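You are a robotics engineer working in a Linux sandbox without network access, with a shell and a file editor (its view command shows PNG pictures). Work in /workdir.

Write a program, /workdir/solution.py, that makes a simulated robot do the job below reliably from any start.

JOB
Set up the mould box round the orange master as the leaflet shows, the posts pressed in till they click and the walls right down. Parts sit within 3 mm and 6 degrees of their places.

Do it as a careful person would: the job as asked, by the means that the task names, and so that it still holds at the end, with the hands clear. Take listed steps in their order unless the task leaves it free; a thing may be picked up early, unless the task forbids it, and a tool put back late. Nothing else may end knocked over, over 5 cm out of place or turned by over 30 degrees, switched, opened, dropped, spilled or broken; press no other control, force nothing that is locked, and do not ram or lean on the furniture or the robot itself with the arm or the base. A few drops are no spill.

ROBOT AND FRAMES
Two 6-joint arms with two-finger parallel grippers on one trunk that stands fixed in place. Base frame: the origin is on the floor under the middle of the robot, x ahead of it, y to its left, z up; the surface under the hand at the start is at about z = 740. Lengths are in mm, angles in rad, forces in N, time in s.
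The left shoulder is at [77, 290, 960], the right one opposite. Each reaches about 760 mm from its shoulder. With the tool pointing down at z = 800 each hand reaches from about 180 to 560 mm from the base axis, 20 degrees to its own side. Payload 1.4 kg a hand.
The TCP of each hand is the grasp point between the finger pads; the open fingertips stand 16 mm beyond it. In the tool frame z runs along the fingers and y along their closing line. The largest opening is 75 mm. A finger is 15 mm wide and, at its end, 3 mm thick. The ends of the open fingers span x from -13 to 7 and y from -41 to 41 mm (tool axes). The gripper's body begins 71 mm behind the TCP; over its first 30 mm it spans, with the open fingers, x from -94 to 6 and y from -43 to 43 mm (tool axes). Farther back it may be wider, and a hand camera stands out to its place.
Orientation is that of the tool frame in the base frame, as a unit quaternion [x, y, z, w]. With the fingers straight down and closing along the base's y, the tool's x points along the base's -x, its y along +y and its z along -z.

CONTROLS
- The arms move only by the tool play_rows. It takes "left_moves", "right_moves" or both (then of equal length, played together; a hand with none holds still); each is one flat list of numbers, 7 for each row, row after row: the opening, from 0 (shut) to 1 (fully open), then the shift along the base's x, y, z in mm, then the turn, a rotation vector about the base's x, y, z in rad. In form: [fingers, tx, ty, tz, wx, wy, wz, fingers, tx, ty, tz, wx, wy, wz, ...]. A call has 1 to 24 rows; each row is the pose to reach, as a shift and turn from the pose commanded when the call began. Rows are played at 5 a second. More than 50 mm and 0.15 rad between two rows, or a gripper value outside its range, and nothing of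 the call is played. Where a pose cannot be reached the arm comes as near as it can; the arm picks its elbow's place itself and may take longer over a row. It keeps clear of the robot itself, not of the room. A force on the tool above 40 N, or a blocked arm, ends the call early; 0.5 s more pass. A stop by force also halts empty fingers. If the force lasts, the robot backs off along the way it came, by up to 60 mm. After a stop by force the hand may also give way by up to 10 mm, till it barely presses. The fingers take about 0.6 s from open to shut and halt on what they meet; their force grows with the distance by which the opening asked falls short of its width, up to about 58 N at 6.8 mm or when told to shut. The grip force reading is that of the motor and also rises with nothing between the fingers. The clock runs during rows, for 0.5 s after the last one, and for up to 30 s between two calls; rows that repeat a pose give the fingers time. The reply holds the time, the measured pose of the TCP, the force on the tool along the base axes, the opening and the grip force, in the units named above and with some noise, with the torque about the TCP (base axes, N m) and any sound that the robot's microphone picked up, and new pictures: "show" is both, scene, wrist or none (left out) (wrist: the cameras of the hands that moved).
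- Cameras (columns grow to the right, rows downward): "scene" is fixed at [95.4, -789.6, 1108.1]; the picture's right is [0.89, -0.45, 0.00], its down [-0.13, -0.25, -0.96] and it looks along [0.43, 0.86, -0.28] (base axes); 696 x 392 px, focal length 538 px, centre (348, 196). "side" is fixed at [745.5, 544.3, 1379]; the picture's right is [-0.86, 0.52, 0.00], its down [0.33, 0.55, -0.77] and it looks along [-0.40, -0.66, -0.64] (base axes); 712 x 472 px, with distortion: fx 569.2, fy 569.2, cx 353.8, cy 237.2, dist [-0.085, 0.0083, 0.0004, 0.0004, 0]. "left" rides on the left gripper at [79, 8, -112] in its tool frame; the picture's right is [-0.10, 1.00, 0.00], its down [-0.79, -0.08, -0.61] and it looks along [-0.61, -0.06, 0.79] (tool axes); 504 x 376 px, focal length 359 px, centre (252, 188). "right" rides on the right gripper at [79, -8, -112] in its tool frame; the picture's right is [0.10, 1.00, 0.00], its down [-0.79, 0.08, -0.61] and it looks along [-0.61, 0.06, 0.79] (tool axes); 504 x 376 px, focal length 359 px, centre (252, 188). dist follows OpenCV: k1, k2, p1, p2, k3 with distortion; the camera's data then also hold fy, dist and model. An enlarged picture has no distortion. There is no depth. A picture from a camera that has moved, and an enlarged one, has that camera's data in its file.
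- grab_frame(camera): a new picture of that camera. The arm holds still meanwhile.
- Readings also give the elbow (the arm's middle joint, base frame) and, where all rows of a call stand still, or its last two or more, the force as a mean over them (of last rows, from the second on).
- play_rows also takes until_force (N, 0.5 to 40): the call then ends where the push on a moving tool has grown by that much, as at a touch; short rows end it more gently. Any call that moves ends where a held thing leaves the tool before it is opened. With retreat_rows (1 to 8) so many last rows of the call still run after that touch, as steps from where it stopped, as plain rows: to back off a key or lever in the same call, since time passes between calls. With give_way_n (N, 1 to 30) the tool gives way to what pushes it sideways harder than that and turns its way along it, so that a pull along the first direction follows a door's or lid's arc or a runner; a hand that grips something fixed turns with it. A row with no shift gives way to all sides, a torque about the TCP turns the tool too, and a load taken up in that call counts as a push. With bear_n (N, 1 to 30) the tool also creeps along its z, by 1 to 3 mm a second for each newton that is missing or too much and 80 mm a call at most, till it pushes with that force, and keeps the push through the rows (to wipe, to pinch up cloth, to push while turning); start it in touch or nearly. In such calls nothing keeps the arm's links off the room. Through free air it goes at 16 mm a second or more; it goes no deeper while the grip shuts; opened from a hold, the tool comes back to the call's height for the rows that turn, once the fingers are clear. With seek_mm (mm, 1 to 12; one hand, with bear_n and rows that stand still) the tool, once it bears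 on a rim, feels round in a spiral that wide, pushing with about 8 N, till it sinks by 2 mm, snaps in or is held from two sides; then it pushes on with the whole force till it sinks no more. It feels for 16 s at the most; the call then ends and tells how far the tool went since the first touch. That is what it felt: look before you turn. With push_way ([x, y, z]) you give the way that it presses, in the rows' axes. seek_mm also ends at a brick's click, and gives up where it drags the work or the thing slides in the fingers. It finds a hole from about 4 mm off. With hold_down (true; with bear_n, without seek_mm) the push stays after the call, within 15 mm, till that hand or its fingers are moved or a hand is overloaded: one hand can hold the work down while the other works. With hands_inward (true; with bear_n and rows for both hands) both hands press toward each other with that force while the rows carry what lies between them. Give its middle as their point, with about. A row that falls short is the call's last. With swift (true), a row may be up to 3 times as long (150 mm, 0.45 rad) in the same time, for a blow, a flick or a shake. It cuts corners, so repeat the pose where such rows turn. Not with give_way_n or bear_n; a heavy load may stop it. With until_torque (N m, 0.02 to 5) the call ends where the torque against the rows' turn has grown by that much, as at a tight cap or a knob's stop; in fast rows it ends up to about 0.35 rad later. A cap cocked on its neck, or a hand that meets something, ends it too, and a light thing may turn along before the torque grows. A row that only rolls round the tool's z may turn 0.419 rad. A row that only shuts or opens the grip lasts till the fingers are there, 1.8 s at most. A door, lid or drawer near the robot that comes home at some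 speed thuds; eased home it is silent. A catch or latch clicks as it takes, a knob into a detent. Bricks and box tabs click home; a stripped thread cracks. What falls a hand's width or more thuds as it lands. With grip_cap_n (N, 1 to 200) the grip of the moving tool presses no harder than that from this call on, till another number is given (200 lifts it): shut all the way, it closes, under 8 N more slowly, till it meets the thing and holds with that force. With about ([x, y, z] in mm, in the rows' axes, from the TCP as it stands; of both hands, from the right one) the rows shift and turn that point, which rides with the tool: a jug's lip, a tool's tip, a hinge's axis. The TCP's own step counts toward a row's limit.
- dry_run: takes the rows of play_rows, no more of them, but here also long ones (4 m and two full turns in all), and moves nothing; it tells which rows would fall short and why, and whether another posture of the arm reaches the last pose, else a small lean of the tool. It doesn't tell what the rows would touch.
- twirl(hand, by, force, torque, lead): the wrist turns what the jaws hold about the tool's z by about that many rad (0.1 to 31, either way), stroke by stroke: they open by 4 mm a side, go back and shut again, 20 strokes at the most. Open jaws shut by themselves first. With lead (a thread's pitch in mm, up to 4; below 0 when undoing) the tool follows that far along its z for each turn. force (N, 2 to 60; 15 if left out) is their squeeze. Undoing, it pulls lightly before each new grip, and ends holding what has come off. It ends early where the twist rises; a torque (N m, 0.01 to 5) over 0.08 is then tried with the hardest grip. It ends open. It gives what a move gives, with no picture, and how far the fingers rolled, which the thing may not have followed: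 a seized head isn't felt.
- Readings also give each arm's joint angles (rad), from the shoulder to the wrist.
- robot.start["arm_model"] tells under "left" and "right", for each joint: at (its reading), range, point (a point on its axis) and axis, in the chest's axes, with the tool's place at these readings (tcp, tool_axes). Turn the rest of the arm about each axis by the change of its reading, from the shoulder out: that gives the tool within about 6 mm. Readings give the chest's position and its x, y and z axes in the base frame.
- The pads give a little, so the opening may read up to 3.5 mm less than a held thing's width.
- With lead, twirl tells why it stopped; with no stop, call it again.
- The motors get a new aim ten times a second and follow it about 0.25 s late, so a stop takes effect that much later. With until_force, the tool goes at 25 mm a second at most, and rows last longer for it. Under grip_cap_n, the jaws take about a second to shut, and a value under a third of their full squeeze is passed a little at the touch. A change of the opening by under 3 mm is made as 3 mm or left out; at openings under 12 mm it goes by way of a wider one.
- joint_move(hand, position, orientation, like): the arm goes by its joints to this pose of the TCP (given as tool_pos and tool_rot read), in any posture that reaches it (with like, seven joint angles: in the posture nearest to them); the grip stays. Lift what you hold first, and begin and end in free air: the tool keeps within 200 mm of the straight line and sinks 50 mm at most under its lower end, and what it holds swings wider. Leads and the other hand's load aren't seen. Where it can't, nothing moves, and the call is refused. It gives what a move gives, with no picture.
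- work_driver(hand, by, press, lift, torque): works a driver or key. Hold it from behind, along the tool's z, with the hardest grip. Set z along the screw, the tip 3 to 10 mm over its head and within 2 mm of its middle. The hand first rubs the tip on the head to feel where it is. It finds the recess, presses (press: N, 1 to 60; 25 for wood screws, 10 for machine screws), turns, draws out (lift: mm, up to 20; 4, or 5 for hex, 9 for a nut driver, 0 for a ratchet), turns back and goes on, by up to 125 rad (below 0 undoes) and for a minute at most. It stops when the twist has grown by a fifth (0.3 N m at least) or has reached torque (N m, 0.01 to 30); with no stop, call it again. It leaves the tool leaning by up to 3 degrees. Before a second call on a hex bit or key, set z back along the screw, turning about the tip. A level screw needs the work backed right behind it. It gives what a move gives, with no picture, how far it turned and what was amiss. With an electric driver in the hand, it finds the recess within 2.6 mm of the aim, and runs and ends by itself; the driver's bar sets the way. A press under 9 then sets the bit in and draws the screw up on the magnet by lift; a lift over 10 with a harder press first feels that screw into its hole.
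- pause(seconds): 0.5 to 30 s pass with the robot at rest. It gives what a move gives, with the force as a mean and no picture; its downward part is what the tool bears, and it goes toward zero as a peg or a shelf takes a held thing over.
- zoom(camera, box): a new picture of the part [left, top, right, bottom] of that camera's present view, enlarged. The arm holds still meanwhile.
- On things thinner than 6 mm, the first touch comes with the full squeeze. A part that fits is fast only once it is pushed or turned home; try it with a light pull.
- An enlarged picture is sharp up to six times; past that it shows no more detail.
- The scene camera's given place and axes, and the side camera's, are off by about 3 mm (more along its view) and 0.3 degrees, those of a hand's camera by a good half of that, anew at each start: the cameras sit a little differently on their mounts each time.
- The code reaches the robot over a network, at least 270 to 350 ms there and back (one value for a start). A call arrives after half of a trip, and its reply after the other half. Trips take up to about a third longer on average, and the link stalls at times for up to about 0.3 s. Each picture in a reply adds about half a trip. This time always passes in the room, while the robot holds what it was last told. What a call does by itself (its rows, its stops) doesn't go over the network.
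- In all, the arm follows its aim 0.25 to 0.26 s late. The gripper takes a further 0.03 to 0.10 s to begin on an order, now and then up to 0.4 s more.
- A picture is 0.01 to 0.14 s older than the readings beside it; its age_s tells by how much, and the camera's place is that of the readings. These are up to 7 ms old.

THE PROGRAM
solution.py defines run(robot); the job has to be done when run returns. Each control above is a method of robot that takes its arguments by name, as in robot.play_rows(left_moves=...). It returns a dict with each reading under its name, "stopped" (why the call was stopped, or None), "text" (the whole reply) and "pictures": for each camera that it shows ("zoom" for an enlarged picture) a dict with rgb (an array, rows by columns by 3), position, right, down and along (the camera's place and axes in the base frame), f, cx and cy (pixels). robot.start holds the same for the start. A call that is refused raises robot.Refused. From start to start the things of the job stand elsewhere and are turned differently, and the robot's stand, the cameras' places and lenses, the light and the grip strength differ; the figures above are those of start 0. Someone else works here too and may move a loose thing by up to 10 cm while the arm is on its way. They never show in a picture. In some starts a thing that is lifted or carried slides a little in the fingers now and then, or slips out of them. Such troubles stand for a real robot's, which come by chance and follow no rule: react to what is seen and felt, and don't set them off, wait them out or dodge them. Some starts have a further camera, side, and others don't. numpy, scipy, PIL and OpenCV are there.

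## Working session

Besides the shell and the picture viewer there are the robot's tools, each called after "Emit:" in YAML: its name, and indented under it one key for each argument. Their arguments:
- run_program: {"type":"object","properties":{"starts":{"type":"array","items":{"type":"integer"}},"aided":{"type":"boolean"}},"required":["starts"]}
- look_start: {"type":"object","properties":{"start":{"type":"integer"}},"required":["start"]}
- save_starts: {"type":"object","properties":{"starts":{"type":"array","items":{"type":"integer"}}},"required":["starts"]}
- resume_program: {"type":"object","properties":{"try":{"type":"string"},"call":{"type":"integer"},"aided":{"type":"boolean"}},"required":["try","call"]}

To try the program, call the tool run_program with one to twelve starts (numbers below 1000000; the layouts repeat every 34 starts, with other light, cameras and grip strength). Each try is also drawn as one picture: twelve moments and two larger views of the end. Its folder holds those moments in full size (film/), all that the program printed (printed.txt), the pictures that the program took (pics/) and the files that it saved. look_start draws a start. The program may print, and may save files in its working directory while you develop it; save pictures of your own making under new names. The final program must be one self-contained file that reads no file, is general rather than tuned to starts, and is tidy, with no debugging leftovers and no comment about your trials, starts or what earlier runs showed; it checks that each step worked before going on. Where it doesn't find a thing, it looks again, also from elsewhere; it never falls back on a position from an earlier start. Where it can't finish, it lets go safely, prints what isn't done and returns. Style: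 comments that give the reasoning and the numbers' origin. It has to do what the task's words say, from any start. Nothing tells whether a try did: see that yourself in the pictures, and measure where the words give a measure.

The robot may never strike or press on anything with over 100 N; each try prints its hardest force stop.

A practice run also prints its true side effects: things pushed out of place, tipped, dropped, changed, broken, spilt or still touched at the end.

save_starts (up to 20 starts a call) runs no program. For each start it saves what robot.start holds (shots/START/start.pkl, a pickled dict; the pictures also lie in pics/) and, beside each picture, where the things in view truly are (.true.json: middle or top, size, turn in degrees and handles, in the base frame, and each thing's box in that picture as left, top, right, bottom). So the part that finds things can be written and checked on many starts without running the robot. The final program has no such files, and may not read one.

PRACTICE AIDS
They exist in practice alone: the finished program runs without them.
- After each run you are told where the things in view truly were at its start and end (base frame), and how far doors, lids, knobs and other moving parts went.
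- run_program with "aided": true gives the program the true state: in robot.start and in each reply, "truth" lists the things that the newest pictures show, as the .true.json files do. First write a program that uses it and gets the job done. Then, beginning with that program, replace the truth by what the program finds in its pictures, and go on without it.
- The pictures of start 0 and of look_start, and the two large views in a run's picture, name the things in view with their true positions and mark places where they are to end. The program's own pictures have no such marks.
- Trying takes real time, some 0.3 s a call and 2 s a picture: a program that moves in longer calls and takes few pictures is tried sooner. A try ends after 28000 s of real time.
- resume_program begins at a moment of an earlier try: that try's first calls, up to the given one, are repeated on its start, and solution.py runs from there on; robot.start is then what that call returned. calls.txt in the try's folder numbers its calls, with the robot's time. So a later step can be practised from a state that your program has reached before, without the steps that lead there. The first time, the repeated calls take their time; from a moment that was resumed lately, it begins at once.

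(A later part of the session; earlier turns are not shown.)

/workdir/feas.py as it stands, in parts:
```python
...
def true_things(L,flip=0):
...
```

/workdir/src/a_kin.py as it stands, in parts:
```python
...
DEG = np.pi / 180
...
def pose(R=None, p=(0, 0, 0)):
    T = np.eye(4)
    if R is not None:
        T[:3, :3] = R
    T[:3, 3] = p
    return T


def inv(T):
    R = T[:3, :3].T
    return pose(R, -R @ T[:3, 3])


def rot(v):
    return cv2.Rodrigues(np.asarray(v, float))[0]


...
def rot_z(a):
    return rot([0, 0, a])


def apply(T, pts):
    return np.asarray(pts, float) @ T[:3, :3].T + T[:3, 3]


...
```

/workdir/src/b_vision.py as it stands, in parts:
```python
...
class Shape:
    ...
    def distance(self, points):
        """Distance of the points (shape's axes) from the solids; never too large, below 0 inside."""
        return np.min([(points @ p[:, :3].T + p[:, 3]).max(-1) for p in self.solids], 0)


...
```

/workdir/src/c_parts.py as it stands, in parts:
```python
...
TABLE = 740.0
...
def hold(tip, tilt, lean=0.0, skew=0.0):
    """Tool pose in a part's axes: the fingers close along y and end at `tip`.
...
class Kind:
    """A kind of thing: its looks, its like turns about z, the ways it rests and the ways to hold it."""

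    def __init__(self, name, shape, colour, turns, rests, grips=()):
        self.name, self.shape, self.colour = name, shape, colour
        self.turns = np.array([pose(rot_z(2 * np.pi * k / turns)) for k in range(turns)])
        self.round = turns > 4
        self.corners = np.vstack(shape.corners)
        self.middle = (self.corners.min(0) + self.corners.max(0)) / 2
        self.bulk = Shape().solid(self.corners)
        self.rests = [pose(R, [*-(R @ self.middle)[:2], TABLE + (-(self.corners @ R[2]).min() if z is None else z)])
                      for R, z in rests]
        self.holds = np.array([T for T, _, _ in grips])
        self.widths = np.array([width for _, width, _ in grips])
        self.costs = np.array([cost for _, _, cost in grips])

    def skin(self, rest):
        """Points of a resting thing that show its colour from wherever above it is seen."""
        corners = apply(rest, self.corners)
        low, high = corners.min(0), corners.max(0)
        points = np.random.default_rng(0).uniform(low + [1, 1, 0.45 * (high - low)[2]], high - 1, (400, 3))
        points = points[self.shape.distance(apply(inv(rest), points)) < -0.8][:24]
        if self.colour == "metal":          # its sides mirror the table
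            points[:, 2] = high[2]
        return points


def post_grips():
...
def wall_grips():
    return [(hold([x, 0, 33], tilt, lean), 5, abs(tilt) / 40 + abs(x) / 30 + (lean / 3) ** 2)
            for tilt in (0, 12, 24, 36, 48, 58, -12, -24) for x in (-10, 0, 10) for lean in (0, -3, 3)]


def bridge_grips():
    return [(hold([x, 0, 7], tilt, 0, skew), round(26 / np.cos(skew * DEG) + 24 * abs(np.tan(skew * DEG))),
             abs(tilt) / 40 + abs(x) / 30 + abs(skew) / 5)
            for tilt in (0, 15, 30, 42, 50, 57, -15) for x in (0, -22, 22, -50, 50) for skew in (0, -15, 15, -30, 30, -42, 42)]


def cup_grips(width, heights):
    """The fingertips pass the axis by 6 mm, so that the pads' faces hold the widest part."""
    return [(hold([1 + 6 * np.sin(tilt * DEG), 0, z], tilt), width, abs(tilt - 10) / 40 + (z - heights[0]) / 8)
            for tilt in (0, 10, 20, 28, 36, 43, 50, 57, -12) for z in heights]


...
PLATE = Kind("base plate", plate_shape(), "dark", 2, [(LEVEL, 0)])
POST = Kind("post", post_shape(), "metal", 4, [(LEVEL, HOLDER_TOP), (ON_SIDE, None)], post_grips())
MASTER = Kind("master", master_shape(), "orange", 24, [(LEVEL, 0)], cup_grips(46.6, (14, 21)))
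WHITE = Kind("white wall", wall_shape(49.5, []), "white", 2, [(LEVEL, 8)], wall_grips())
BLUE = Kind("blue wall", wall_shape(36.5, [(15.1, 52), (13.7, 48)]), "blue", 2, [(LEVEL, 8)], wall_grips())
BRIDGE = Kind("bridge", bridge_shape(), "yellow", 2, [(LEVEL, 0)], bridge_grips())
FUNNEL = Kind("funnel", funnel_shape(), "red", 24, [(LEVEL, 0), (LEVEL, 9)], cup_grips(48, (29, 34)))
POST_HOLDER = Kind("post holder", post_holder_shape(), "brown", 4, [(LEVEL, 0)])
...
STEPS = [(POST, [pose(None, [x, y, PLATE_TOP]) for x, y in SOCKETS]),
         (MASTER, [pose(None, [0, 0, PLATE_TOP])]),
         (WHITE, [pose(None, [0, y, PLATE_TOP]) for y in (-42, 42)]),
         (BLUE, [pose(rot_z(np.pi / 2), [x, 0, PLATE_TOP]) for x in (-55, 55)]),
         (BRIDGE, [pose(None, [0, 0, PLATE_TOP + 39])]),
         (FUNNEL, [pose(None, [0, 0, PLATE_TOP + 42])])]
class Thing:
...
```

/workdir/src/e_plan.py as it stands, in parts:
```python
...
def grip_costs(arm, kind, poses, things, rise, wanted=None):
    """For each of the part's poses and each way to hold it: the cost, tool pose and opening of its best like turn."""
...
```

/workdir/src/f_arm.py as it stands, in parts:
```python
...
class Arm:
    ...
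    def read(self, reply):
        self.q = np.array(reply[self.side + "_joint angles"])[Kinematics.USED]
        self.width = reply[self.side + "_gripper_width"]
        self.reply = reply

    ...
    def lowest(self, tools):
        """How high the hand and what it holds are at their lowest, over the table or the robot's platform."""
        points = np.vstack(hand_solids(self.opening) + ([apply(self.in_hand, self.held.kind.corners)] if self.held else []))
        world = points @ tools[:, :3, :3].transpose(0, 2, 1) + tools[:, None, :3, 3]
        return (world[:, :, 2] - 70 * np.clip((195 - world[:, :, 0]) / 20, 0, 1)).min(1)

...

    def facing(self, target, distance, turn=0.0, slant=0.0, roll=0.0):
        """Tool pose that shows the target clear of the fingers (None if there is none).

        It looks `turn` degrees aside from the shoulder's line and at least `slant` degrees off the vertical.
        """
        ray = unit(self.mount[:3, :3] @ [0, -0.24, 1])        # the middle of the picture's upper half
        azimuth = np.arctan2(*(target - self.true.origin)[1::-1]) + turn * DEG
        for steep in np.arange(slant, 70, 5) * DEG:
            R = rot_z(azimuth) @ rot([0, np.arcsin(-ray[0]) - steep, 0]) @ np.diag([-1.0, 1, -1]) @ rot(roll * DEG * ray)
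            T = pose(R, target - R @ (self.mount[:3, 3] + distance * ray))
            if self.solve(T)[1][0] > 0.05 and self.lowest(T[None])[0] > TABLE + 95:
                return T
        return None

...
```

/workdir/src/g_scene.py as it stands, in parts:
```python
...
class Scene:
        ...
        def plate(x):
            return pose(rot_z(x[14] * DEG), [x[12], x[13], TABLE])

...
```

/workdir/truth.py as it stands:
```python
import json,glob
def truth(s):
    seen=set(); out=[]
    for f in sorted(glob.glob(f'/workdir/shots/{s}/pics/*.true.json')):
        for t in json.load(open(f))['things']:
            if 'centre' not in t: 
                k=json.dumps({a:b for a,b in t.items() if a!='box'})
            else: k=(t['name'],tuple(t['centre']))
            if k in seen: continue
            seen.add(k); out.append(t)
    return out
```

```bash
cd /workdir && python3 - <<'E'
s=open('src/f_arm.py').read()
s=s.replace('''        for steep in np.arange(slant, 70, 5) * DEG:
            R = rot_z(azimuth) @ rot([0, np.arcsin(-ray[0]) - steep, 0]) @ np.diag([-1.0, 1, -1]) @ rot(roll * DEG * ray)
            T = pose(R, target - R @ (self.mount[:3, 3] + distance * ray))
            if self.solve(T)[1][0] > 0.05 and self.lowest(T[None])[0] > TABLE + 95:
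                return T
''','''        for steep, back in sorted(product(np.arange(slant, 70, 5), range(0, 200, 20)), key=lambda way: way[0] + way[1] / 5):
            R = rot_z(azimuth) @ rot([0, np.arcsin(-ray[0]) - steep * DEG, 0]) @ np.diag([-1.0, 1, -1]) @ rot(roll * DEG * ray)
            T = pose(R, target - R @ (self.mount[:3, 3] + (distance + back) * ray))
            if self.solve(T)[1][0] > 0.05 and self.lowest(T[None])[0] > height:
                return T
''').replace("def facing(self, target, distance, turn","def facing(self, height, target, distance, turn").replace('''clear of the fingers (None if there is none).

        It looks `turn` degrees aside from the shoulder's line and at least `slant` degrees off the vertical.''','''clear of the fingers, with the hand above a height (None if there is none).

        It looks `turn` degrees aside from the shoulder's line, from at least that distance and `slant` off the vertical.''')
open('src/f_arm.py','w').write(s)

s=open('src/c_parts.py').read()
s=s.replace('''        self.costs = np.array([cost for _, _, cost in grips])
''','''        self.costs = np.array([cost for _, _, cost in grips])
        # A part that is gripped askew turns till it lies flat on the pads: that hold is listed before its askew ones.
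        square = [np.abs(T[:3, 1]).max() > 0.9999 for T in self.holds]
        self.settled = np.maximum.accumulate(np.arange(len(grips)) * square).astype(int)
        self.entries = entries
''').replace("def __init__(self, name, shape, colour, turns, rests, grips=()):","def __init__(self, name, shape, colour, turns, rests, grips=(), entries=()):")
s=s.replace('''the ways it rests and the ways to hold it."""''','''the ways it rests and the ways to hold it.

    `entries` are the heights above its place at which it meets a lead-in on its way down.
    """''')
s=s.replace('''    return [(hold([x, 0, 33], tilt, lean), 5, abs(tilt) / 40 + abs(x) / 30 + (lean / 3) ** 2)
            for tilt in (0, 12, 24, 36, 48, 58, -12, -24) for x in (-10, 0, 10) for lean in (0, -3, 3)]''','''    return [(hold([x, 0, 33], tilt, lean), round(5 + 38 * np.sin(abs(lean) * DEG)), abs(tilt) / 40 + abs(x) / 30 + abs(lean))
            for tilt in (0, 12, 24, 36, 48, 58, -12, -24) for x in (-20, -10, 0, 10, 20)
            for lean in (0, -3, 3, -6, 6, -9, 9, -12, 12, -16, 16)]''')
s=s.replace("post_grips())","post_grips(), [9])").replace("cup_grips(46.6, (14, 21)))","cup_grips(46.6, (14, 21)), [8])").replace("wall_grips())","wall_grips(), [56])").replace("bridge_grips())","bridge_grips(), [13, 4])").replace("cup_grips(48, (29, 34)))","cup_grips(48, (29, 34)), [15])")
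open('src/c_parts.py','w').write(s)

s=open('src/e_plan.py').read()
s+='''

# ---------------------------------------------------------------- what to move next

LIFT = 16.0         # straight up by this much, a part is free of its holder


class Move:
    """One arm takes a thing by one of its holds and sets it down at a pose: a place on the plate, or on the table."""

    def __init__(self, cost, arm, thing, hold_index, pick, goal, place=None):
        self.cost, self.arm, self.thing, self.goal, self.place = cost, arm, thing, goal, place
        self.hold, self.settled = thing.kind.holds[[hold_index, thing.kind.settled[hold_index]]]
        _, self.tool, self.opening = (a[0, hold_index] for a in pick)


def pick_costs(arm, kind, poses, things, wanted=None):
    costs, tools, openings = grip_costs(arm, kind, poses, things, LIFT, wanted)
    return costs + kind.costs, tools, openings


def put_costs(arm, kind, poses, things, rise, wanted):
    """For each pose and each hold by which the thing was taken, the cost of setting it there."""
    return grip_costs(arm, kind, poses, things, rise, np.isin(np.arange(len(wanted)), kind.settled[wanted]))[0][:, kind.settled]


def free_spots(things, size):
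    """Points of the table that both arms' cameras have covered and where a thing of this radius has room, roomiest first."""
    spots = np.array([(x, y, TABLE + 8) for x in range(250, 600, 35) for y in range(-260, 430, 35)])
    room = np.min([thing.kind.bulk.distance(apply(inv(thing.T), spots)) for thing in things], 0) - size
    order = np.argsort(-np.minimum(room, 45) + 0.02 * np.hypot(spots[:, 0] - 420, spots[:, 1]))
    return spots[order[room[order] > 14]] * [1, 1, 0]


def direct_moves(arms, things, part, plate, places):
    """The cheapest move of a part to each of the places that it can be brought to."""
    kind, others, moves = part.kind, [thing for thing in things if thing is not part], []
    for arm in arms:
        pick = pick_costs(arm, kind, [part.T], others)
        costs = pick[0] + put_costs(arm, kind, plate.T @ places, others, kind.entries[0] + 8, np.isfinite(pick[0][0]))
        moves += [Move(row.min(), arm, part, row.argmin(), pick, plate.T @ place, place)
                  for row, place in zip(costs, places) if np.isfinite(row.min())]
    return moves


def detour(arms, things, part, goals):
    """The cheapest move that lays a part down where it can be taken anew and brought to one of the goals, or None."""
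    kind, others, best = part.kind, [thing for thing in things if thing is not part], None
    picks = [pick_costs(arm, kind, [part.T], others) for arm in arms]
    every = np.ones(len(kind.holds), bool)
    ends = [put_costs(arm, kind, goals, others, kind.entries[0] + 8, every).min(0) + np.where(kind.settled == np.arange(len(every)), 0, np.inf)
            for arm in arms]
    rest = next(T for T in kind.rests if apply(T, kind.corners)[:, 2].min() < TABLE + 1.5)
    yaws = [0] if kind.round else np.arange(0, 360 if rest[2, 2] < 0.5 else 180, 20)
    for tried, spot in enumerate(free_spots(others, np.hypot(*apply(rest, kind.corners)[:, :2].T).max())):
        if best is not None and tried > 30:
            break
        poses = np.array([pose(rot_z(yaw * DEG), spot) @ rest for yaw in yaws])
        onward = np.min([(pick_costs(arm, kind, poses, others, np.isfinite(end))[0] + end).min(1) for arm, end in zip(arms, ends)], 0)
        poses, onward = poses[np.isfinite(onward)], onward[np.isfinite(onward)]
        for arm, pick in zip(arms, picks):
            if len(poses) and np.isfinite(pick[0]).any():
                costs = pick[0] + put_costs(arm, kind, poses, others, LIFT, np.isfinite(pick[0][0])) + onward[:, None]
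                i, j = np.unravel_index(costs.argmin(), costs.shape)
                if costs[i, j] < (best.cost if best else np.inf):
                    best = Move(costs[i, j], arm, part, j, pick, poses[i])
    return best


def next_move(arms, things, parts, plate, places):
    """The move to make next for one of these like parts, or None."""
    kind, places = parts[0].kind, np.array(places)
    # The place that would be hardest to get at once the others are filled goes first.
    hardness = []
    for i, place in enumerate(places):
        filled = [thing for thing in things if thing not in parts] + [Thing(kind, plate.T @ T) for T in np.delete(places, i, 0)]
        square = kind.settled == np.arange(len(kind.holds))
        hardness.append(min((grip_costs(arm, kind, [plate.T @ place], filled, kind.entries[0] + 8, square)[0] + kind.costs).min() for arm in arms))
    for i in np.argsort(hardness)[::-1]:
        moves = [move for part in parts for move in direct_moves(arms, things, part, plate, places[i:i + 1])]
        best = min(moves, key=lambda move: move.cost, default=None)
        if best is None or best.cost > AWKWARD:
            for part in parts:
                move = detour(arms, things, part, plate.T @ places[i:i + 1]) if kind not in (WHITE, BLUE) else None
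                if move and move.cost + 2 < (best.cost if best else np.inf):
                    return move
        if best:
            return best
    return None


AWKWARD = 8.0
'''
open('src/e_plan.py','w').write(s)
E
cat > feas2.py <<'E'
from feas import *
from multiprocessing import Pool
def one(s):
    t0=time.time(); things=true_things(truth(s),s%2); plate=[t for t in things if t.kind is PLATE][0]; msg=[]
    for kind,places in STEPS:
        places=list(places)
        for it in range(12):
            parts=[t for t in things if t.kind is kind and t.place is None]
            if not places or not parts: break
            m=next_move(arms,things,parts,plate,places)
            if m is None:
                msg.append(kind.name[:2]+':NONE'); p=parts[0]; p.place=places.pop(); p.T=plate.T@p.place; continue
            lean=np.degrees(np.arccos(min(1,np.abs(m.hold[:3,1]).max())))
            msg.append(kind.name[:2]+('L' if m.thing.T[2,2]<.5 else '')+('>' if m.place is None else ':')+'%.0f%s'%(m.cost,m.arm.side[0])+('/%d'%round(lean) if lean>1 else ''))
            m.thing.T=m.goal
            if m.place is not None: m.thing.place=m.place; places=[p for p in places if not np.allclose(p,m.place)]
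    return '%d %s %.0fs'%(s,' '.join(msg),time.time()-t0)
if __name__=='__main__':
    with Pool(2) as p:
        for r in p.imap(one,[int(a) for a in sys.argv[1:]] or range(34)): print(r,flush=True)
E
export OMP_NUM_THREADS=1 OPENBLAS_NUM_THREADS=1; time timeout 570 python3 feas2.py
```

```text
0 po:2l po:2r poL>7l poL:5l po:NONE ma:2r wh:2r wh:2r bl:2r bl:2r br:7r/15 fu:2l 3s
1 po:1l poL>6l poL:4l poL>5l poL:3l poL>6l poL:3l ma:2l wh:2r wh:2r bl:2r bl:2r br:5l fu:2l 3s
2 po:2l po:2l poL:4l poL:3l ma:2l wh:3r wh:3r bl:2r bl:13r/9 br:12l/42 fu:2l 4s
3 po:2l po:2l poL:5l poL>5l poL:3l ma:2l wh:2r wh:2r bl:2r bl:4r br:7r/15 fu:1l 2s
4 po:2l po:2l poL:4r poL:3l ma:2l wh:3r wh:3r bl:2r bl:8r/3 br:3l fu:2l 1s
5 po:1l po:2r po:2l poL>5l poL:4r ma:2l wh:2r wh:2r bl:2r bl:2r br:5r fu:1r 3s
6 po:2l po:2l po:2l poL:4l ma:2l wh:2r wh:3l bl:3l bl:2r br:4r fu:2l 2s
7 po:2l poL:4l poL>5l poL:3l po:NONE ma:2l wh:2r wh:2r bl:2r bl:2r br:2l fu:2l 7s
8 po:1l poL>4l poL:3r poL>4l poL:3l poL>5l poL:4l ma:2l wh:2r wh:2r bl:2r bl:12r/9 br:3l fu:2l 4s
9 po:2l po:1l poL:4l poL>4l poL:3l ma:2l wh:3l wh:2r bl:2r bl:3r br:9l/30 fu:1l 6s
10 po:1l po:1l poL>7l poL:3r poL>4l poL:3r ma:2l wh:2r wh:3r bl:2r bl:13r/9 br:2r fu:1l 3s
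11 po:2l poL:3l poL:3l po:NONE ma:2l wh:2r wh:3r bl:3r bl:10r/6 br:10l/30 fu:2l 6s
12 po:2l po:2l poL>6l poL:5r poL>6l poL:5l ma:3l wh:2r wh:2r bl:2r bl:3r br:13r/30 fu:2l 4s
13 po:2l po:2r po:NONE po:NONE ma:2r wh:3r wh:3r bl:5r bl:4r br>5l br:3r fu:2l 8s
14 po:2l poL>6l poL:5r po:NONE po:NONE ma:2l wh:2r wh:2r bl:3r bl:2r br:10l/30 fu:1l 11s
15 po:2l po:1l poL>5l poL:3l po:NONE ma:2l wh:2r wh:2r bl:2r bl:2r br:4r fu:2l 6s
16 po:2l poL:4l poL>5l poL:3l po:NONE ma:2l wh:3r wh:3r bl:2r bl:NONE br>12r/15 br:2l fu:2l 10s
17 po:2l poL:3l poL:3l poL:3l ma:2l wh:2l wh:5r bl:5l bl:3r br>19l/42 br:2l fu:2l 3s
18 po:2l po:1l poL>6l poL:5r po:NONE ma:2l wh:2r wh:2r bl:2r bl:2r br:3l fu:2l 5s
19 po:1l po:2l po:1l po:NONE ma:2l wh:2r wh:2r bl:2r bl:2r br:7r/15 fu:2l 3s
20 po:2l po:2l poL>4l poL:3l po:NONE ma:2r wh:3r wh:2r bl:2r bl:12r/9 br:3l fu:2l 6s
21 po:1l po:1l poL>4l poL:3l poL:4l ma:2l wh:2r wh:3l bl:2r bl:2r br:10l/30 fu:1l 5s
22 po:2l po:2l poL:3l poL:4r ma:3l wh:3r wh:2r bl:3r bl:4r br:11l/30 fu:2l 4s
23 po:2l po:1l poL:4l po:NONE ma:2l wh:2r wh:2r bl:2r bl:3r br:3r fu:2r 3s
24 po:2l po:1l poL:4r poL>6l poL:4r ma:2l wh:2r wh:2r bl:2r bl:2r br:4l fu:2l 2s
25 po:1l po:2l po:1l po:NONE ma:3l wh:2r wh:2r bl:2r bl:2r br:3r fu:1l 2s
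26 po:1l poL:4r po:NONE po:NONE ma:2l wh:2r wh:2r bl:2r bl:3r br:3l fu:2l 6s
27 po:2l poL:3r poL:3l poL>5l poL:3r ma:3l wh:3r wh:2r bl:2r bl:2r br>18r/42 br:2r fu:2l 4s
28 po:2l po:1l poL>4l poL:3l poL>4l poL:3l ma:3l wh:2l wh:2r bl:2r bl:3r br:3l fu:2l 3s
29 po:2l poL>6l poL:4l poL:4r poL>7l poL:6l ma:2l wh:2r wh:2r bl:2r bl:2r br:11l/30 fu:2r 5s
30 po:2l poL:3l poL>5l poL:3l poL>5l poL:3l ma:2l wh:2r wh:7r/3 bl:3r bl:18r/16 br:16l/42 fu:2r 5s
31 po:2l po:2l po:2l poL:6r ma:2l wh:2r wh:2r bl:2r bl:2r br:3r fu:2l 2s
32 po:2l po:2l po:2l poL>4l poL:3l ma:2l wh:2r wh:4l bl:3l bl:9r/6 br>19r/42 br:2l fu:3l 4s
33 po:2l poL>7l poL:6r poL>5l poL:3r po:NONE ma:2r wh:2r wh:2r bl:2r bl:2r br:14r/42 fu:2l 5s
real	1m15.429s
user	2m27.677s
sys	0m0.805s
```

```bash
cd /workdir && ls . src runs && cat build.sh && wc -l src/*
```

```text
.:
__pycache__
build.sh
cal0.pkl
cals.pkl
data.py
dev.py
exp1.py
exp2.py
exp3.py
exp4.py
exp5.py
exp6.py
exp_base.py
feas.py
feas2.py
m1.py
m2.py
m3.py
m4.py
m5.py
m6.py
m7.py
m8.py
maps.py
mont.py
pics
plate_par.pkl
plate_sg.pkl
q.py
runs
search.pkl
shots
sight.pkl
solution.py
src
start0
t1.py
t10.py
t11.py
t12.py
t13.py
t14.py
t15.py
t16.py
t2.py
t3.py
t4.py
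t5.py
t6.py
t7.py
t8.py
t9.py
truth.py

runs:
003_start0
004_start0
004_start2
005_start0
006_start0
007_start1
007_start2
008_start34
009_start35
009_start36
009_start37
009_start38
009_start39
009_start40
009_start41
009_start42
009_start43
009_start44
009_start45
009_start46
010_start47
010_start48
010_start49
010_start50
010_start51
010_start52
010_start53
010_start54
010_start55
010_start56
010_start57
010_start58

src:
a_kin.py
b_vision.py
c_parts.py
d_find.py
dev_log.py
e_plan.py
f_arm.py
g_scene.py
#!/bin/sh
# build.sh [extra files...]: development build with the logging wrapper
cd /workdir && cat src/[a-z]_*.py "$@" src/dev_log.py > solution.py && python3 -m py_compile solution.py
  169 src/a_kin.py
  267 src/b_vision.py
  269 src/c_parts.py
  112 src/d_find.py
   53 src/dev_log.py
  156 src/e_plan.py
  198 src/f_arm.py
  202 src/g_scene.py
 1426 total
```

```bash
cd /workdir && cat src/a_kin.py src/b_vision.py
```

```text
from functools import lru_cache
from itertools import product

import numpy as np
import cv2
from scipy.optimize import least_squares
from scipy.spatial import ConvexHull
from scipy.spatial.transform import Rotation

UP = np.array([0.0, 0.0, 1.0])
DEG = np.pi / 180


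# ---------------------------------------------------------------- poses (4 x 4, mm)

def pose(R=None, p=(0, 0, 0)):
    T = np.eye(4)
    if R is not None:
        T[:3, :3] = R
    T[:3, 3] = p
    return T


def inv(T):
    R = T[:3, :3].T
    return pose(R, -R @ T[:3, 3])


def rot(v):
    return cv2.Rodrigues(np.asarray(v, float))[0]


def rotvec(R):
    return Rotation.from_matrix(R).as_rotvec()


def rot_z(a):
    return rot([0, 0, a])


def apply(T, pts):
    return np.asarray(pts, float) @ T[:3, :3].T + T[:3, 3]


def shifted(T, d):
    return pose(T[:3, :3], T[:3, 3] + d)


def unit(v):
    v = np.asarray(v, float)
    return v / np.maximum(np.linalg.norm(v, axis=-1, keepdims=True), 1e-12)


def wrap(a, period=2 * np.pi):
    return (a + period / 2) % period - period / 2


def gap(A, B):
    """Shift and turn (base axes) that take pose A to pose B."""
    return B[:3, 3] - A[:3, 3], rotvec(B[:3, :3] @ A[:3, :3].T)


def nudged(T, shift, turn):
    return pose(rot(turn) @ T[:3, :3], T[:3, 3] + shift)


def between(A, B, s):
    shift, turn = gap(A, B)
    return nudged(A, s * shift, s * turn)


# ---------------------------------------------------------------- kinematics

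class Kinematics:
    """Closed-form model of one arm: a swivel, three parallel pitch joints, wrist yaw and roll.

    The link lengths are those of robot.start["arm_model"], turned back to the straight posture.
    """
    SHOULDER_OUT, UPPER, FORE, WRIST = 20.0, 264.0, (245.0, 60.0), 74.0
    TCP = np.array([44.0, 0.0, 166.3])      # from the crossing of the last two axes, tool axes
    LEAST_BEND = 0.4                        # a straighter elbow adds 10 mm of reach and steers badly
    USED = [0, 1, 3, 4, 5, 6]               # the third of the seven readings is no joint
    HOME = np.array([0, 0.3, 1.56, 1.27, 1.57, 0])      # the hand straight down, ahead of its shoulder

    def __init__(self, start, side, gains=np.zeros(6)):
        model = start["arm_model"][side]
        self.sign = float(np.sign(model["axis"][0][2]))
        self.origin = self.shoulder = np.array([*model["point"][0][:2], model["point"][1][2]]) + np.round(start["chest position"])
        self.low, self.high = np.array(model["range"])[self.USED].T
        # The true joint angles less their readings: in the home posture, and for each rad away from it.
        self.offsets, self.gains = np.zeros(6), gains
        self.home = self.forward(self.HOME)[:3, 3]

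    def errors(self, q):
        return self.offsets + self.gains * (q - self.HOME)

    def set_offsets(self, offsets):
        """Measured on the robot: whatever the offsets, the TCP's place reads true in the home posture."""
        self.offsets, self.origin = offsets, self.shoulder
        self.origin = self.shoulder + self.home - self.forward(self.HOME)[:3, 3]

    def chain(self, q):
        """For joint angles (n, 6): tool poses (n, 4, 4), and a point and the direction of each axis."""
        q = np.atleast_2d(q + self.errors(q))
        n = len(q)
        az = self.sign * q[:, 0]
        out = np.stack([np.cos(az), np.sin(az), np.zeros(n)], 1)
        side = np.cross(UP, out)

        def pitched(a):
            c, s = np.cos(a)[:, None], np.sin(a)[:, None]
            return c * out - s * UP, s * out + c * UP

        shoulder = self.origin + self.SHOULDER_OUT * out
        elbow = shoulder + self.UPPER * pitched(q[:, 1])[1]
        ahead, above = pitched(q[:, 1] + q[:, 2] - np.pi / 2)
        wrist = elbow + self.FORE[0] * ahead + self.FORE[1] * above
        ahead, above = pitched(q[:, 1] + q[:, 2] + q[:, 3] - np.pi / 2)
        cross = wrist + self.WRIST * ahead
        yaw = (-self.sign * (q[:, 4] - np.pi / 2))[:, None]
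        z = np.cos(yaw) * ahead + np.sin(yaw) * side
        y0 = np.cross(above, z)
        roll = (self.sign * q[:, 5])[:, None]
        x = -np.cos(roll) * above + np.sin(roll) * y0
        T = np.tile(np.eye(4), (n, 1, 1))
        T[:, :3, :3] = np.stack([x, np.cross(z, x), z], 2)
        T[:, :3, 3] = cross + T[:, :3, :3] @ self.TCP
        points = np.stack([np.tile(self.origin, (n, 1)), shoulder, elbow, wrist, cross, cross], 1)
        axes = np.stack([np.tile(self.sign * UP, (n, 1)), side, side, side, -self.sign * above, self.sign * z], 1)
        return T, points, axes

    def forward(self, q):
        return self.chain(q)[0][0]

    def jacobian(self, q, point):
        """Shift (mm) and turn of a point that rides with the tool, per rad of each joint: (6, 6)."""
        _, points, axes = self.chain(q)
        return np.hstack([np.cross(axes[0], point - points[0]), axes[0]]).T

    def inverse(self, T):
        """Joint angles (n, 6), elbow up, and the least distance (rad) to a limit: below 0 if out of reach.

        For a pose out of reach the angles are those of a near pose within the limits.
        """
        T = np.asarray(T).reshape(-1, 4, 4)
        R = T[:, :3, :3]
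        w = T[:, :3, 3] - R @ self.TCP - self.origin
        az = np.arctan2(w[:, 1], w[:, 0])
        out = np.stack([np.cos(az), np.sin(az), np.zeros(len(T))], 1)
        side = np.cross(UP, out)
        x, z = R[:, :, 0], R[:, :, 2]
        yaw = np.arcsin(np.clip((z * side).sum(1), -1, 1))
        pitch = wrap(np.arctan2(-z[:, 2], (z * out).sum(1)) - 0.8) + 0.8
        above = np.sin(pitch)[:, None] * out + np.cos(pitch)[:, None] * UP
        roll = np.arctan2((x * np.cross(above, z)).sum(1), -(x * above).sum(1))
        r = np.hypot(w[:, 0], w[:, 1]) - self.SHOULDER_OUT - self.WRIST * np.cos(pitch)
        h = w[:, 2] + self.WRIST * np.sin(pitch)
        fore, kink = np.hypot(*self.FORE), np.arctan2(self.FORE[0], self.FORE[1])
        c = (r * r + h * h - self.UPPER ** 2 - fore ** 2) / (2 * self.UPPER * fore)
        least = self.LEAST_BEND + self.errors(self.LEAST_BEND - kink + np.pi / 2)[2]
        spare = np.where(c < 1, np.arccos(np.clip(c, -1, 1)), 1 - c) - least
        bend = np.maximum(spare, 0) + least
        q2 = np.arctan2(r, h) - np.arctan2(fore * np.sin(bend), self.UPPER + fore * np.cos(bend))
        q3 = bend - kink + np.pi / 2
        q = np.stack([self.sign * az, q2, q3, pitch - q2 - q3 + np.pi / 2,
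                      np.pi / 2 - self.sign * yaw, self.sign * roll], 1)
        q -= self.errors(q) / (1 + self.gains)
        margin = np.minimum(np.minimum(q - self.low, self.high - q).min(1), spare)
        return np.clip(q, self.low, self.high), margin


# ---------------------------------------------------------------- shapes

def box_corners(x, y, z):
    return np.array([[a, b, c] for a in x for b in y for c in z], float)


def ring(radius, z, n=20):
    a = np.arange(n) * 2 * np.pi / n
    return np.stack([radius * np.cos(a), radius * np.sin(a), np.full(n, float(z))], 1)


def rectangle(hx, hy, z, at=(0, 0)):
    return np.array([[-hx, -hy, z], [hx, -hy, z], [hx, hy, z], [-hx, hy, z]], float) + [*at, 0]


class Shape:
    """Convex solids, which hide and collide, and points on the edges that show in a picture."""

    def __init__(self):
        self.solids, self.corners, self.flanks = [], [], []
        self.points, self.tangents, self.weights = np.zeros((0, 3)), np.zeros((0, 3)), np.zeros(0)

    def solid(self, corners):
        corners = np.asarray(corners, float)
        self.solids.append(np.unique(ConvexHull(corners).equations.round(5), axis=0))
        self.corners.append(corners)
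        return self

    def add(self, points, tangents, weight):
        self.points = np.vstack([self.points, points])
        self.tangents = np.vstack([self.tangents, np.broadcast_to(tangents, np.shape(points))])
        self.weights = np.r_[self.weights, np.full(len(points), float(weight))]

    def line(self, a, b, step, trim=0.0, weight=1.0):
        a, b = np.array(a, float), np.array(b, float)
        t = unit(b - a)
        a, b = a + trim * t, b - trim * t
        n = max(1, int(round(np.linalg.norm(b - a) / step)))
        self.add(a + ((np.arange(n) + 0.5) / n)[:, None] * (b - a), t, weight)

    def loop(self, corners, step, trim=0.0, weight=1.0):
        for a, b in zip(corners, np.roll(corners, -1, 0)):
            self.line(a, b, step, trim, weight)

    def circle(self, radius, z, n, weight=1.0):
        points = ring(radius, z, n)
        self.add(points, unit(np.cross(UP, points)), weight)

    def flank(self, r0, z0, r1, z1, n, weight=1.0):
        """A cone about the z axis: its outline depends on where it is seen from."""
        self.flanks.append((r0, z0, r1, z1, n, weight))

    def edges(self, eye):
        """Edge points, their directions and weights for an eye given in the shape's axes."""
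        points, tangents, weights = [self.points], [self.tangents], [self.weights]
        for r0, z0, r1, z1, n, weight in self.flanks:
            c = (r0 + (r1 - r0) * (eye[2] - z0) / (z1 - z0)) / max(np.hypot(*eye[:2]), 1e-6)
            if abs(c) < 0.97:
                for a in np.arctan2(eye[1], eye[0]) + np.array([-1, 1]) * np.arccos(c):
                    p0, p1 = (np.array([r * np.cos(a), r * np.sin(a), z]) for r, z in ((r0, z0), (r1, z1)))
                    points.append(p0 + ((np.arange(n) + 0.5) / n)[:, None] * (p1 - p0))
                    tangents.append(np.tile(unit(p1 - p0), (n, 1)))
                    weights.append(np.full(n, weight))
        return np.vstack(points), np.vstack(tangents), np.concatenate(weights)

    def hides(self, eye, points, grow):
        """Which of the points (shape's axes) lie behind or in the solids grown by `grow` mm."""
        hidden = np.zeros(len(points), bool)
        rays = points - eye
        for planes in self.solids:
            outside = planes[:, :3] @ eye + planes[:, 3] - grow
            rate = rays @ planes[:, :3].T
            t = -outside / np.where(np.abs(rate) < 1e-9, 1e-9, rate)
            enter = np.where(rate < 0, t, 0).max(1)
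            hidden |= np.maximum(enter, 0) < np.minimum(np.where(rate >= 0, t, 1).min(1), 1)
        return hidden

    def distance(self, points):
        """Distance of the points (shape's axes) from the solids; never too large, below 0 inside."""
        return np.min([(points @ p[:, :3].T + p[:, 3]).max(-1) for p in self.solids], 0)


# ---------------------------------------------------------------- pictures

class View:
    """A picture without distortion, with the pose of its camera (x right, y down, z along)."""

    def __init__(self, picture):
        self.f, self.centre = picture["f"], np.array([picture["cx"], picture["cy"]]) - 0.5
        rgb = np.ascontiguousarray(picture["rgb"])
        if picture.get("dist") is not None:
            K = np.array([[self.f, 0, self.centre[0]], [0, picture.get("fy", self.f), self.centre[1]], [0, 0, 1]])
            square = K.copy()
            square[1, 1] = self.f
            rgb = cv2.undistort(rgb, K, np.array(picture["dist"], float), None, square)
        self.rgb = rgb
        self.size = np.array(rgb.shape[1::-1])
        u, _, vt = np.linalg.svd(np.stack([picture["right"], picture["down"], picture["along"]], 1))
        self.pose = pose(u @ vt, picture["position"])
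        self.blurred, self.maps, self.covers = {}, {}, []

    def smooth(self, sigma):
        if sigma not in self.blurred:
            # The root evens out the contrast of edges on dark and on bright things.
            level = np.sqrt(self.rgb.astype(np.float32) + 8) * 20
            self.blurred[sigma] = cv2.GaussianBlur(level, (0, 0), sigma)
        return self.blurred[sigma]

    def tints(self):
        """Logs of red over green, blue over green and brightness, each less the wooden table's."""
        if "tints" not in self.maps:
            level = np.log(cv2.GaussianBlur(self.rgb.astype(np.float32), (0, 0), 1.0) + 4)
            tints = np.dstack([level[..., 0] - level[..., 1], level[..., 2] - level[..., 1], level.mean(2)])
            wood = ((tints > [-0.05, -0.7, 4.6]) & (tints < [0.4, -0.11, 6])).all(2)
            self.maps["tints"] = tints - np.median(tints[wood] if wood.any() else tints.reshape(-1, 3), 0)
        return self.maps["tints"]

    def clear(self):
        """1 where a pixel isn't hidden by the camera's own hand, else 0."""
        if "clear" not in self.maps:
            mask = np.ones(self.size[::-1], np.float32)
            for shape, place, _ in self.covers:
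                for corners in shape.corners:
                    pixels = np.clip(self.project(apply(place, corners)), -9000, 9000)
                    cv2.fillConvexPoly(mask, cv2.convexHull(pixels.astype(np.int32)), 0)
            self.maps["clear"] = cv2.erode(mask, np.ones((5, 5)))
        return self.maps["clear"]

    def edge_map(self, blur):
        """For 8 directions of an edge's normal: how near (0 to 1) each pixel is to a clear edge, on a scale of `blur` px."""
        if blur not in self.maps:
            level = self.smooth(1.0)
            gx, gy = (cv2.Sobel(level, -1, *order, ksize=1, scale=0.5) for order in ((1, 0), (0, 1)))
            xx, yy, xy = (gx * gx).sum(2), (gy * gy).sum(2), (gx * gy).sum(2)
            angle, slope = 0.5 * np.arctan2(2 * xy, xx - yy), np.sqrt((xx + yy + np.hypot(xx - yy, 2 * xy)) / 2)
            here, across = np.dstack(np.meshgrid(*map(np.arange, self.size))), np.dstack([np.cos(angle), np.sin(angle)])
            crest = (slope >= sample(slope, here + across)) & (slope >= sample(slope, here - across))
            strength = crest * slope ** 2 / (slope ** 2 + 5.0 ** 2)
            layers = [(strength * np.exp(-0.5 * (wrap(angle - k * np.pi / 8, np.pi) / 0.28) ** 2)).astype(np.float32) for k in range(8)]
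            fall = np.exp(-0.5 * (np.arange(-2 * blur, 2 * blur + 1) / blur) ** 2)
            for axis in (1, 2):
                layers = np.max([w * np.roll(layers, k - 2 * blur, axis) for k, w in enumerate(fall.astype(np.float32))], 0)
            self.maps[blur] = layers
        return self.maps[blur]

    def pixels(self, points):
        """Pixels of points given in the camera's axes."""
        return self.centre + self.f * points[..., :2] / np.maximum(points[..., 2:], 1.0)

    def project(self, points):
        return self.pixels(apply(inv(self.pose), points))

    def inside(self, pixels, border=0):
        return ((pixels >= border) & (pixels <= self.size - 1 - border)).all(-1)

    def on_level(self, pixels, z):
        """Where the rays through these pixels meet the height z."""
        rays = np.c_[(np.atleast_2d(pixels) - self.centre) / self.f, np.ones(len(np.atleast_2d(pixels)))] @ self.pose[:3, :3].T
        return self.pose[:3, 3] + rays * ((z - self.pose[2, 3]) / np.minimum(rays[:, 2], -1e-3))[:, None]


def sample(image, pixels):
    """Bilinear values of an image at pixels (..., 2)."""
    flat = pixels.reshape(-1, 2).astype(np.float32)
    padded = np.zeros((-(-max(len(flat), 1) // 1024) * 1024, 2), np.float32)
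    padded[:len(flat)] = flat
    values = cv2.remap(image, padded.reshape(-1, 1024, 2), None, cv2.INTER_LINEAR, borderMode=cv2.BORDER_REPLICATE)
    return values.reshape(len(padded), -1)[:len(flat)].reshape(pixels.shape[:-1] + image.shape[2:])


def visible_edges(view, shape, T, covers=()):
    """Edge points and directions (shape's axes) and weights that the view shows of a shape at pose T.

    `covers` lists (shape, pose, margin) of what may stand in the way.
    """
    eye = apply(inv(T), view.pose[:3, 3])
    points, tangents, weights = shape.edges(eye)
    world = apply(T, points)
    local = apply(inv(view.pose), world)
    keep = view.inside(view.pixels(local), 3) & (local[:, 2] > 20)
    keep &= np.abs((unit(points - eye) * tangents).sum(1)) < 0.985
    keep[keep] = ~shape.hides(eye, points[keep], -0.12)
    for other, place, margin in covers:
        back = inv(place)
        keep[keep] = ~other.hides(apply(back, view.pose[:3, 3]), apply(back, world[keep]), margin)
    return points[keep], tangents[keep], weights[keep]


def outline(view, T, points, tangents):
    """Camera-frame points, pixels and picture normals of edge points of a shape at pose T."""
    M = inv(view.pose) @ T
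    local = apply(M, points)
    pixels = view.pixels(local)
    along = unit(view.pixels(local + 0.1 * tangents @ M[:3, :3].T) - pixels)
    return local, pixels, along[:, ::-1] * [1, -1]


def edge_candidates(view, pixels, normals, reach, sigma):
    """The colour steps within `reach` px along each normal: offsets and strengths (0 to 1), (n, 4) each."""
    step = 0.5 * max(1.0, sigma)
    n = int(np.ceil(reach / step)) + 2
    across = np.arange(-n, n + 1) * step
    along = normals[:, ::-1] * [1, -1]
    grid = pixels[:, None, None] + across[None, :, None, None] * normals[:, None, None]
    grid = grid + (np.array([-1.5, 0, 1.5]) * max(1.0, sigma))[None, None, :, None] * along[:, None, None]
    colour = sample(view.smooth(sigma), grid)
    profile = colour.mean(2)
    slope = np.linalg.norm(profile[:, 2:] - profile[:, :-2], axis=2) / (2 * step)
    sideways = np.linalg.norm(colour[:, 2:-2, 2] - colour[:, 2:-2, 0], axis=2) / (3 * max(1.0, sigma))
    a, b, c = slope[:, :-2], slope[:, 1:-1], slope[:, 2:]
    # A step of 14 levels counts half; steps that run across the model's edge count nothing.
    height = np.maximum(b - 1.5 * sideways, 0) * np.hypot(sigma, 0.8) * 2.5
    strength = np.where((b >= a) & (b > c), height ** 2 / (height ** 2 + 14.0 ** 2), 0)
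    strength *= view.inside(grid[:, 2:-2, 1], 1)
    offset = across[2:-2] + step * 0.5 * (a - c) / np.minimum(a - 2 * b + c, -1e-6)
    best = np.argsort(-strength - 1e-4 * height, 1)[:, :4]
    strength = np.take_along_axis(strength, best, 1)
    return np.where(strength > 0, np.take_along_axis(offset, best, 1), 0), strength


def soft_match(offsets, strengths, predicted, width):
    """For each edge point the offset that the candidates agree on, and how well they support it."""
    weight = strengths * np.exp(-0.5 * ((offsets - predicted[:, None]) / width) ** 2)
    sharp = weight ** 2
    return (sharp * offsets).sum(1) / (sharp.sum(1) + 1e-30), weight.max(1)


def twist_rows(view, local, normals, pivot):
    """How far (px) each edge point moves along its normal per shift and turn (base axes) about `pivot`."""
    R = view.pose[:3, :3]
    push = np.c_[normals, -(normals * local[:, :2]).sum(1) / local[:, 2]] * (view.f / local[:, 2:]) @ R.T
    return np.c_[push, np.cross(apply(view.pose, local) - pivot, push)]


def fit(view, shape, T, spread, reach, covers=(), axes=np.eye(3)):
    """The pose near T at which a shape's edges lie on the picture's, and the share of them that do.

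    `spread` says how far off T may be: shifts (mm) along `axes`, then turns (degrees) about them.
    `reach` (mm) is how far from the shape's edges the picture's are sought at first.
    """
    frame = np.kron(np.eye(2), axes)
    prior = frame @ np.diag((np.array(spread) * [1, 1, 1, DEG, DEG, DEG]) ** -2.0) @ frame.T
    middle = shape.points.mean(0)
    first = T = T @ pose(None, middle)
    scale = view.f / np.linalg.norm(T[:3, 3] - view.pose[:3, 3])
    finest = max(2.0, 0.6 * scale)
    widest = max(reach * scale, finest)
    support = 0.0
    for span in [*np.geomspace(widest, finest, 2 + int(2 * np.log(widest / finest))), finest]:
        points, tangents, weights = visible_edges(view, shape, T @ pose(None, -middle), [*view.covers, *covers])
        if len(points) < 12:
            return first @ pose(None, -middle), 0.0
        local, pixels, normals = outline(view, T, points - middle, tangents)
        rows = twist_rows(view, local, normals, T[:3, 3])
        offsets, strengths = edge_candidates(view, pixels, normals, span, max(0.7, round(min(span / 6, 3) * 2) / 2))
        step = np.zeros(6)
        for width in np.geomspace(0.6 * span, 0.28 * span, 4):
            found, agreed = soft_match(offsets, strengths, rows @ step, width)
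            # Neighbouring points err alike, so an outline is worth about 40 separate ones at most.
            trust = weights * agreed / width ** 2 / max(1, weights.sum() / 40)
            step = np.linalg.solve(prior + rows.T @ (rows * trust[:, None]),
                                   prior @ np.r_[gap(T, first)] + rows.T @ (trust * found))
        T = nudged(T, step[:3], step[3:])
        support = (weights * agreed).sum() / weights.sum()
    return T @ pose(None, -middle), support
```

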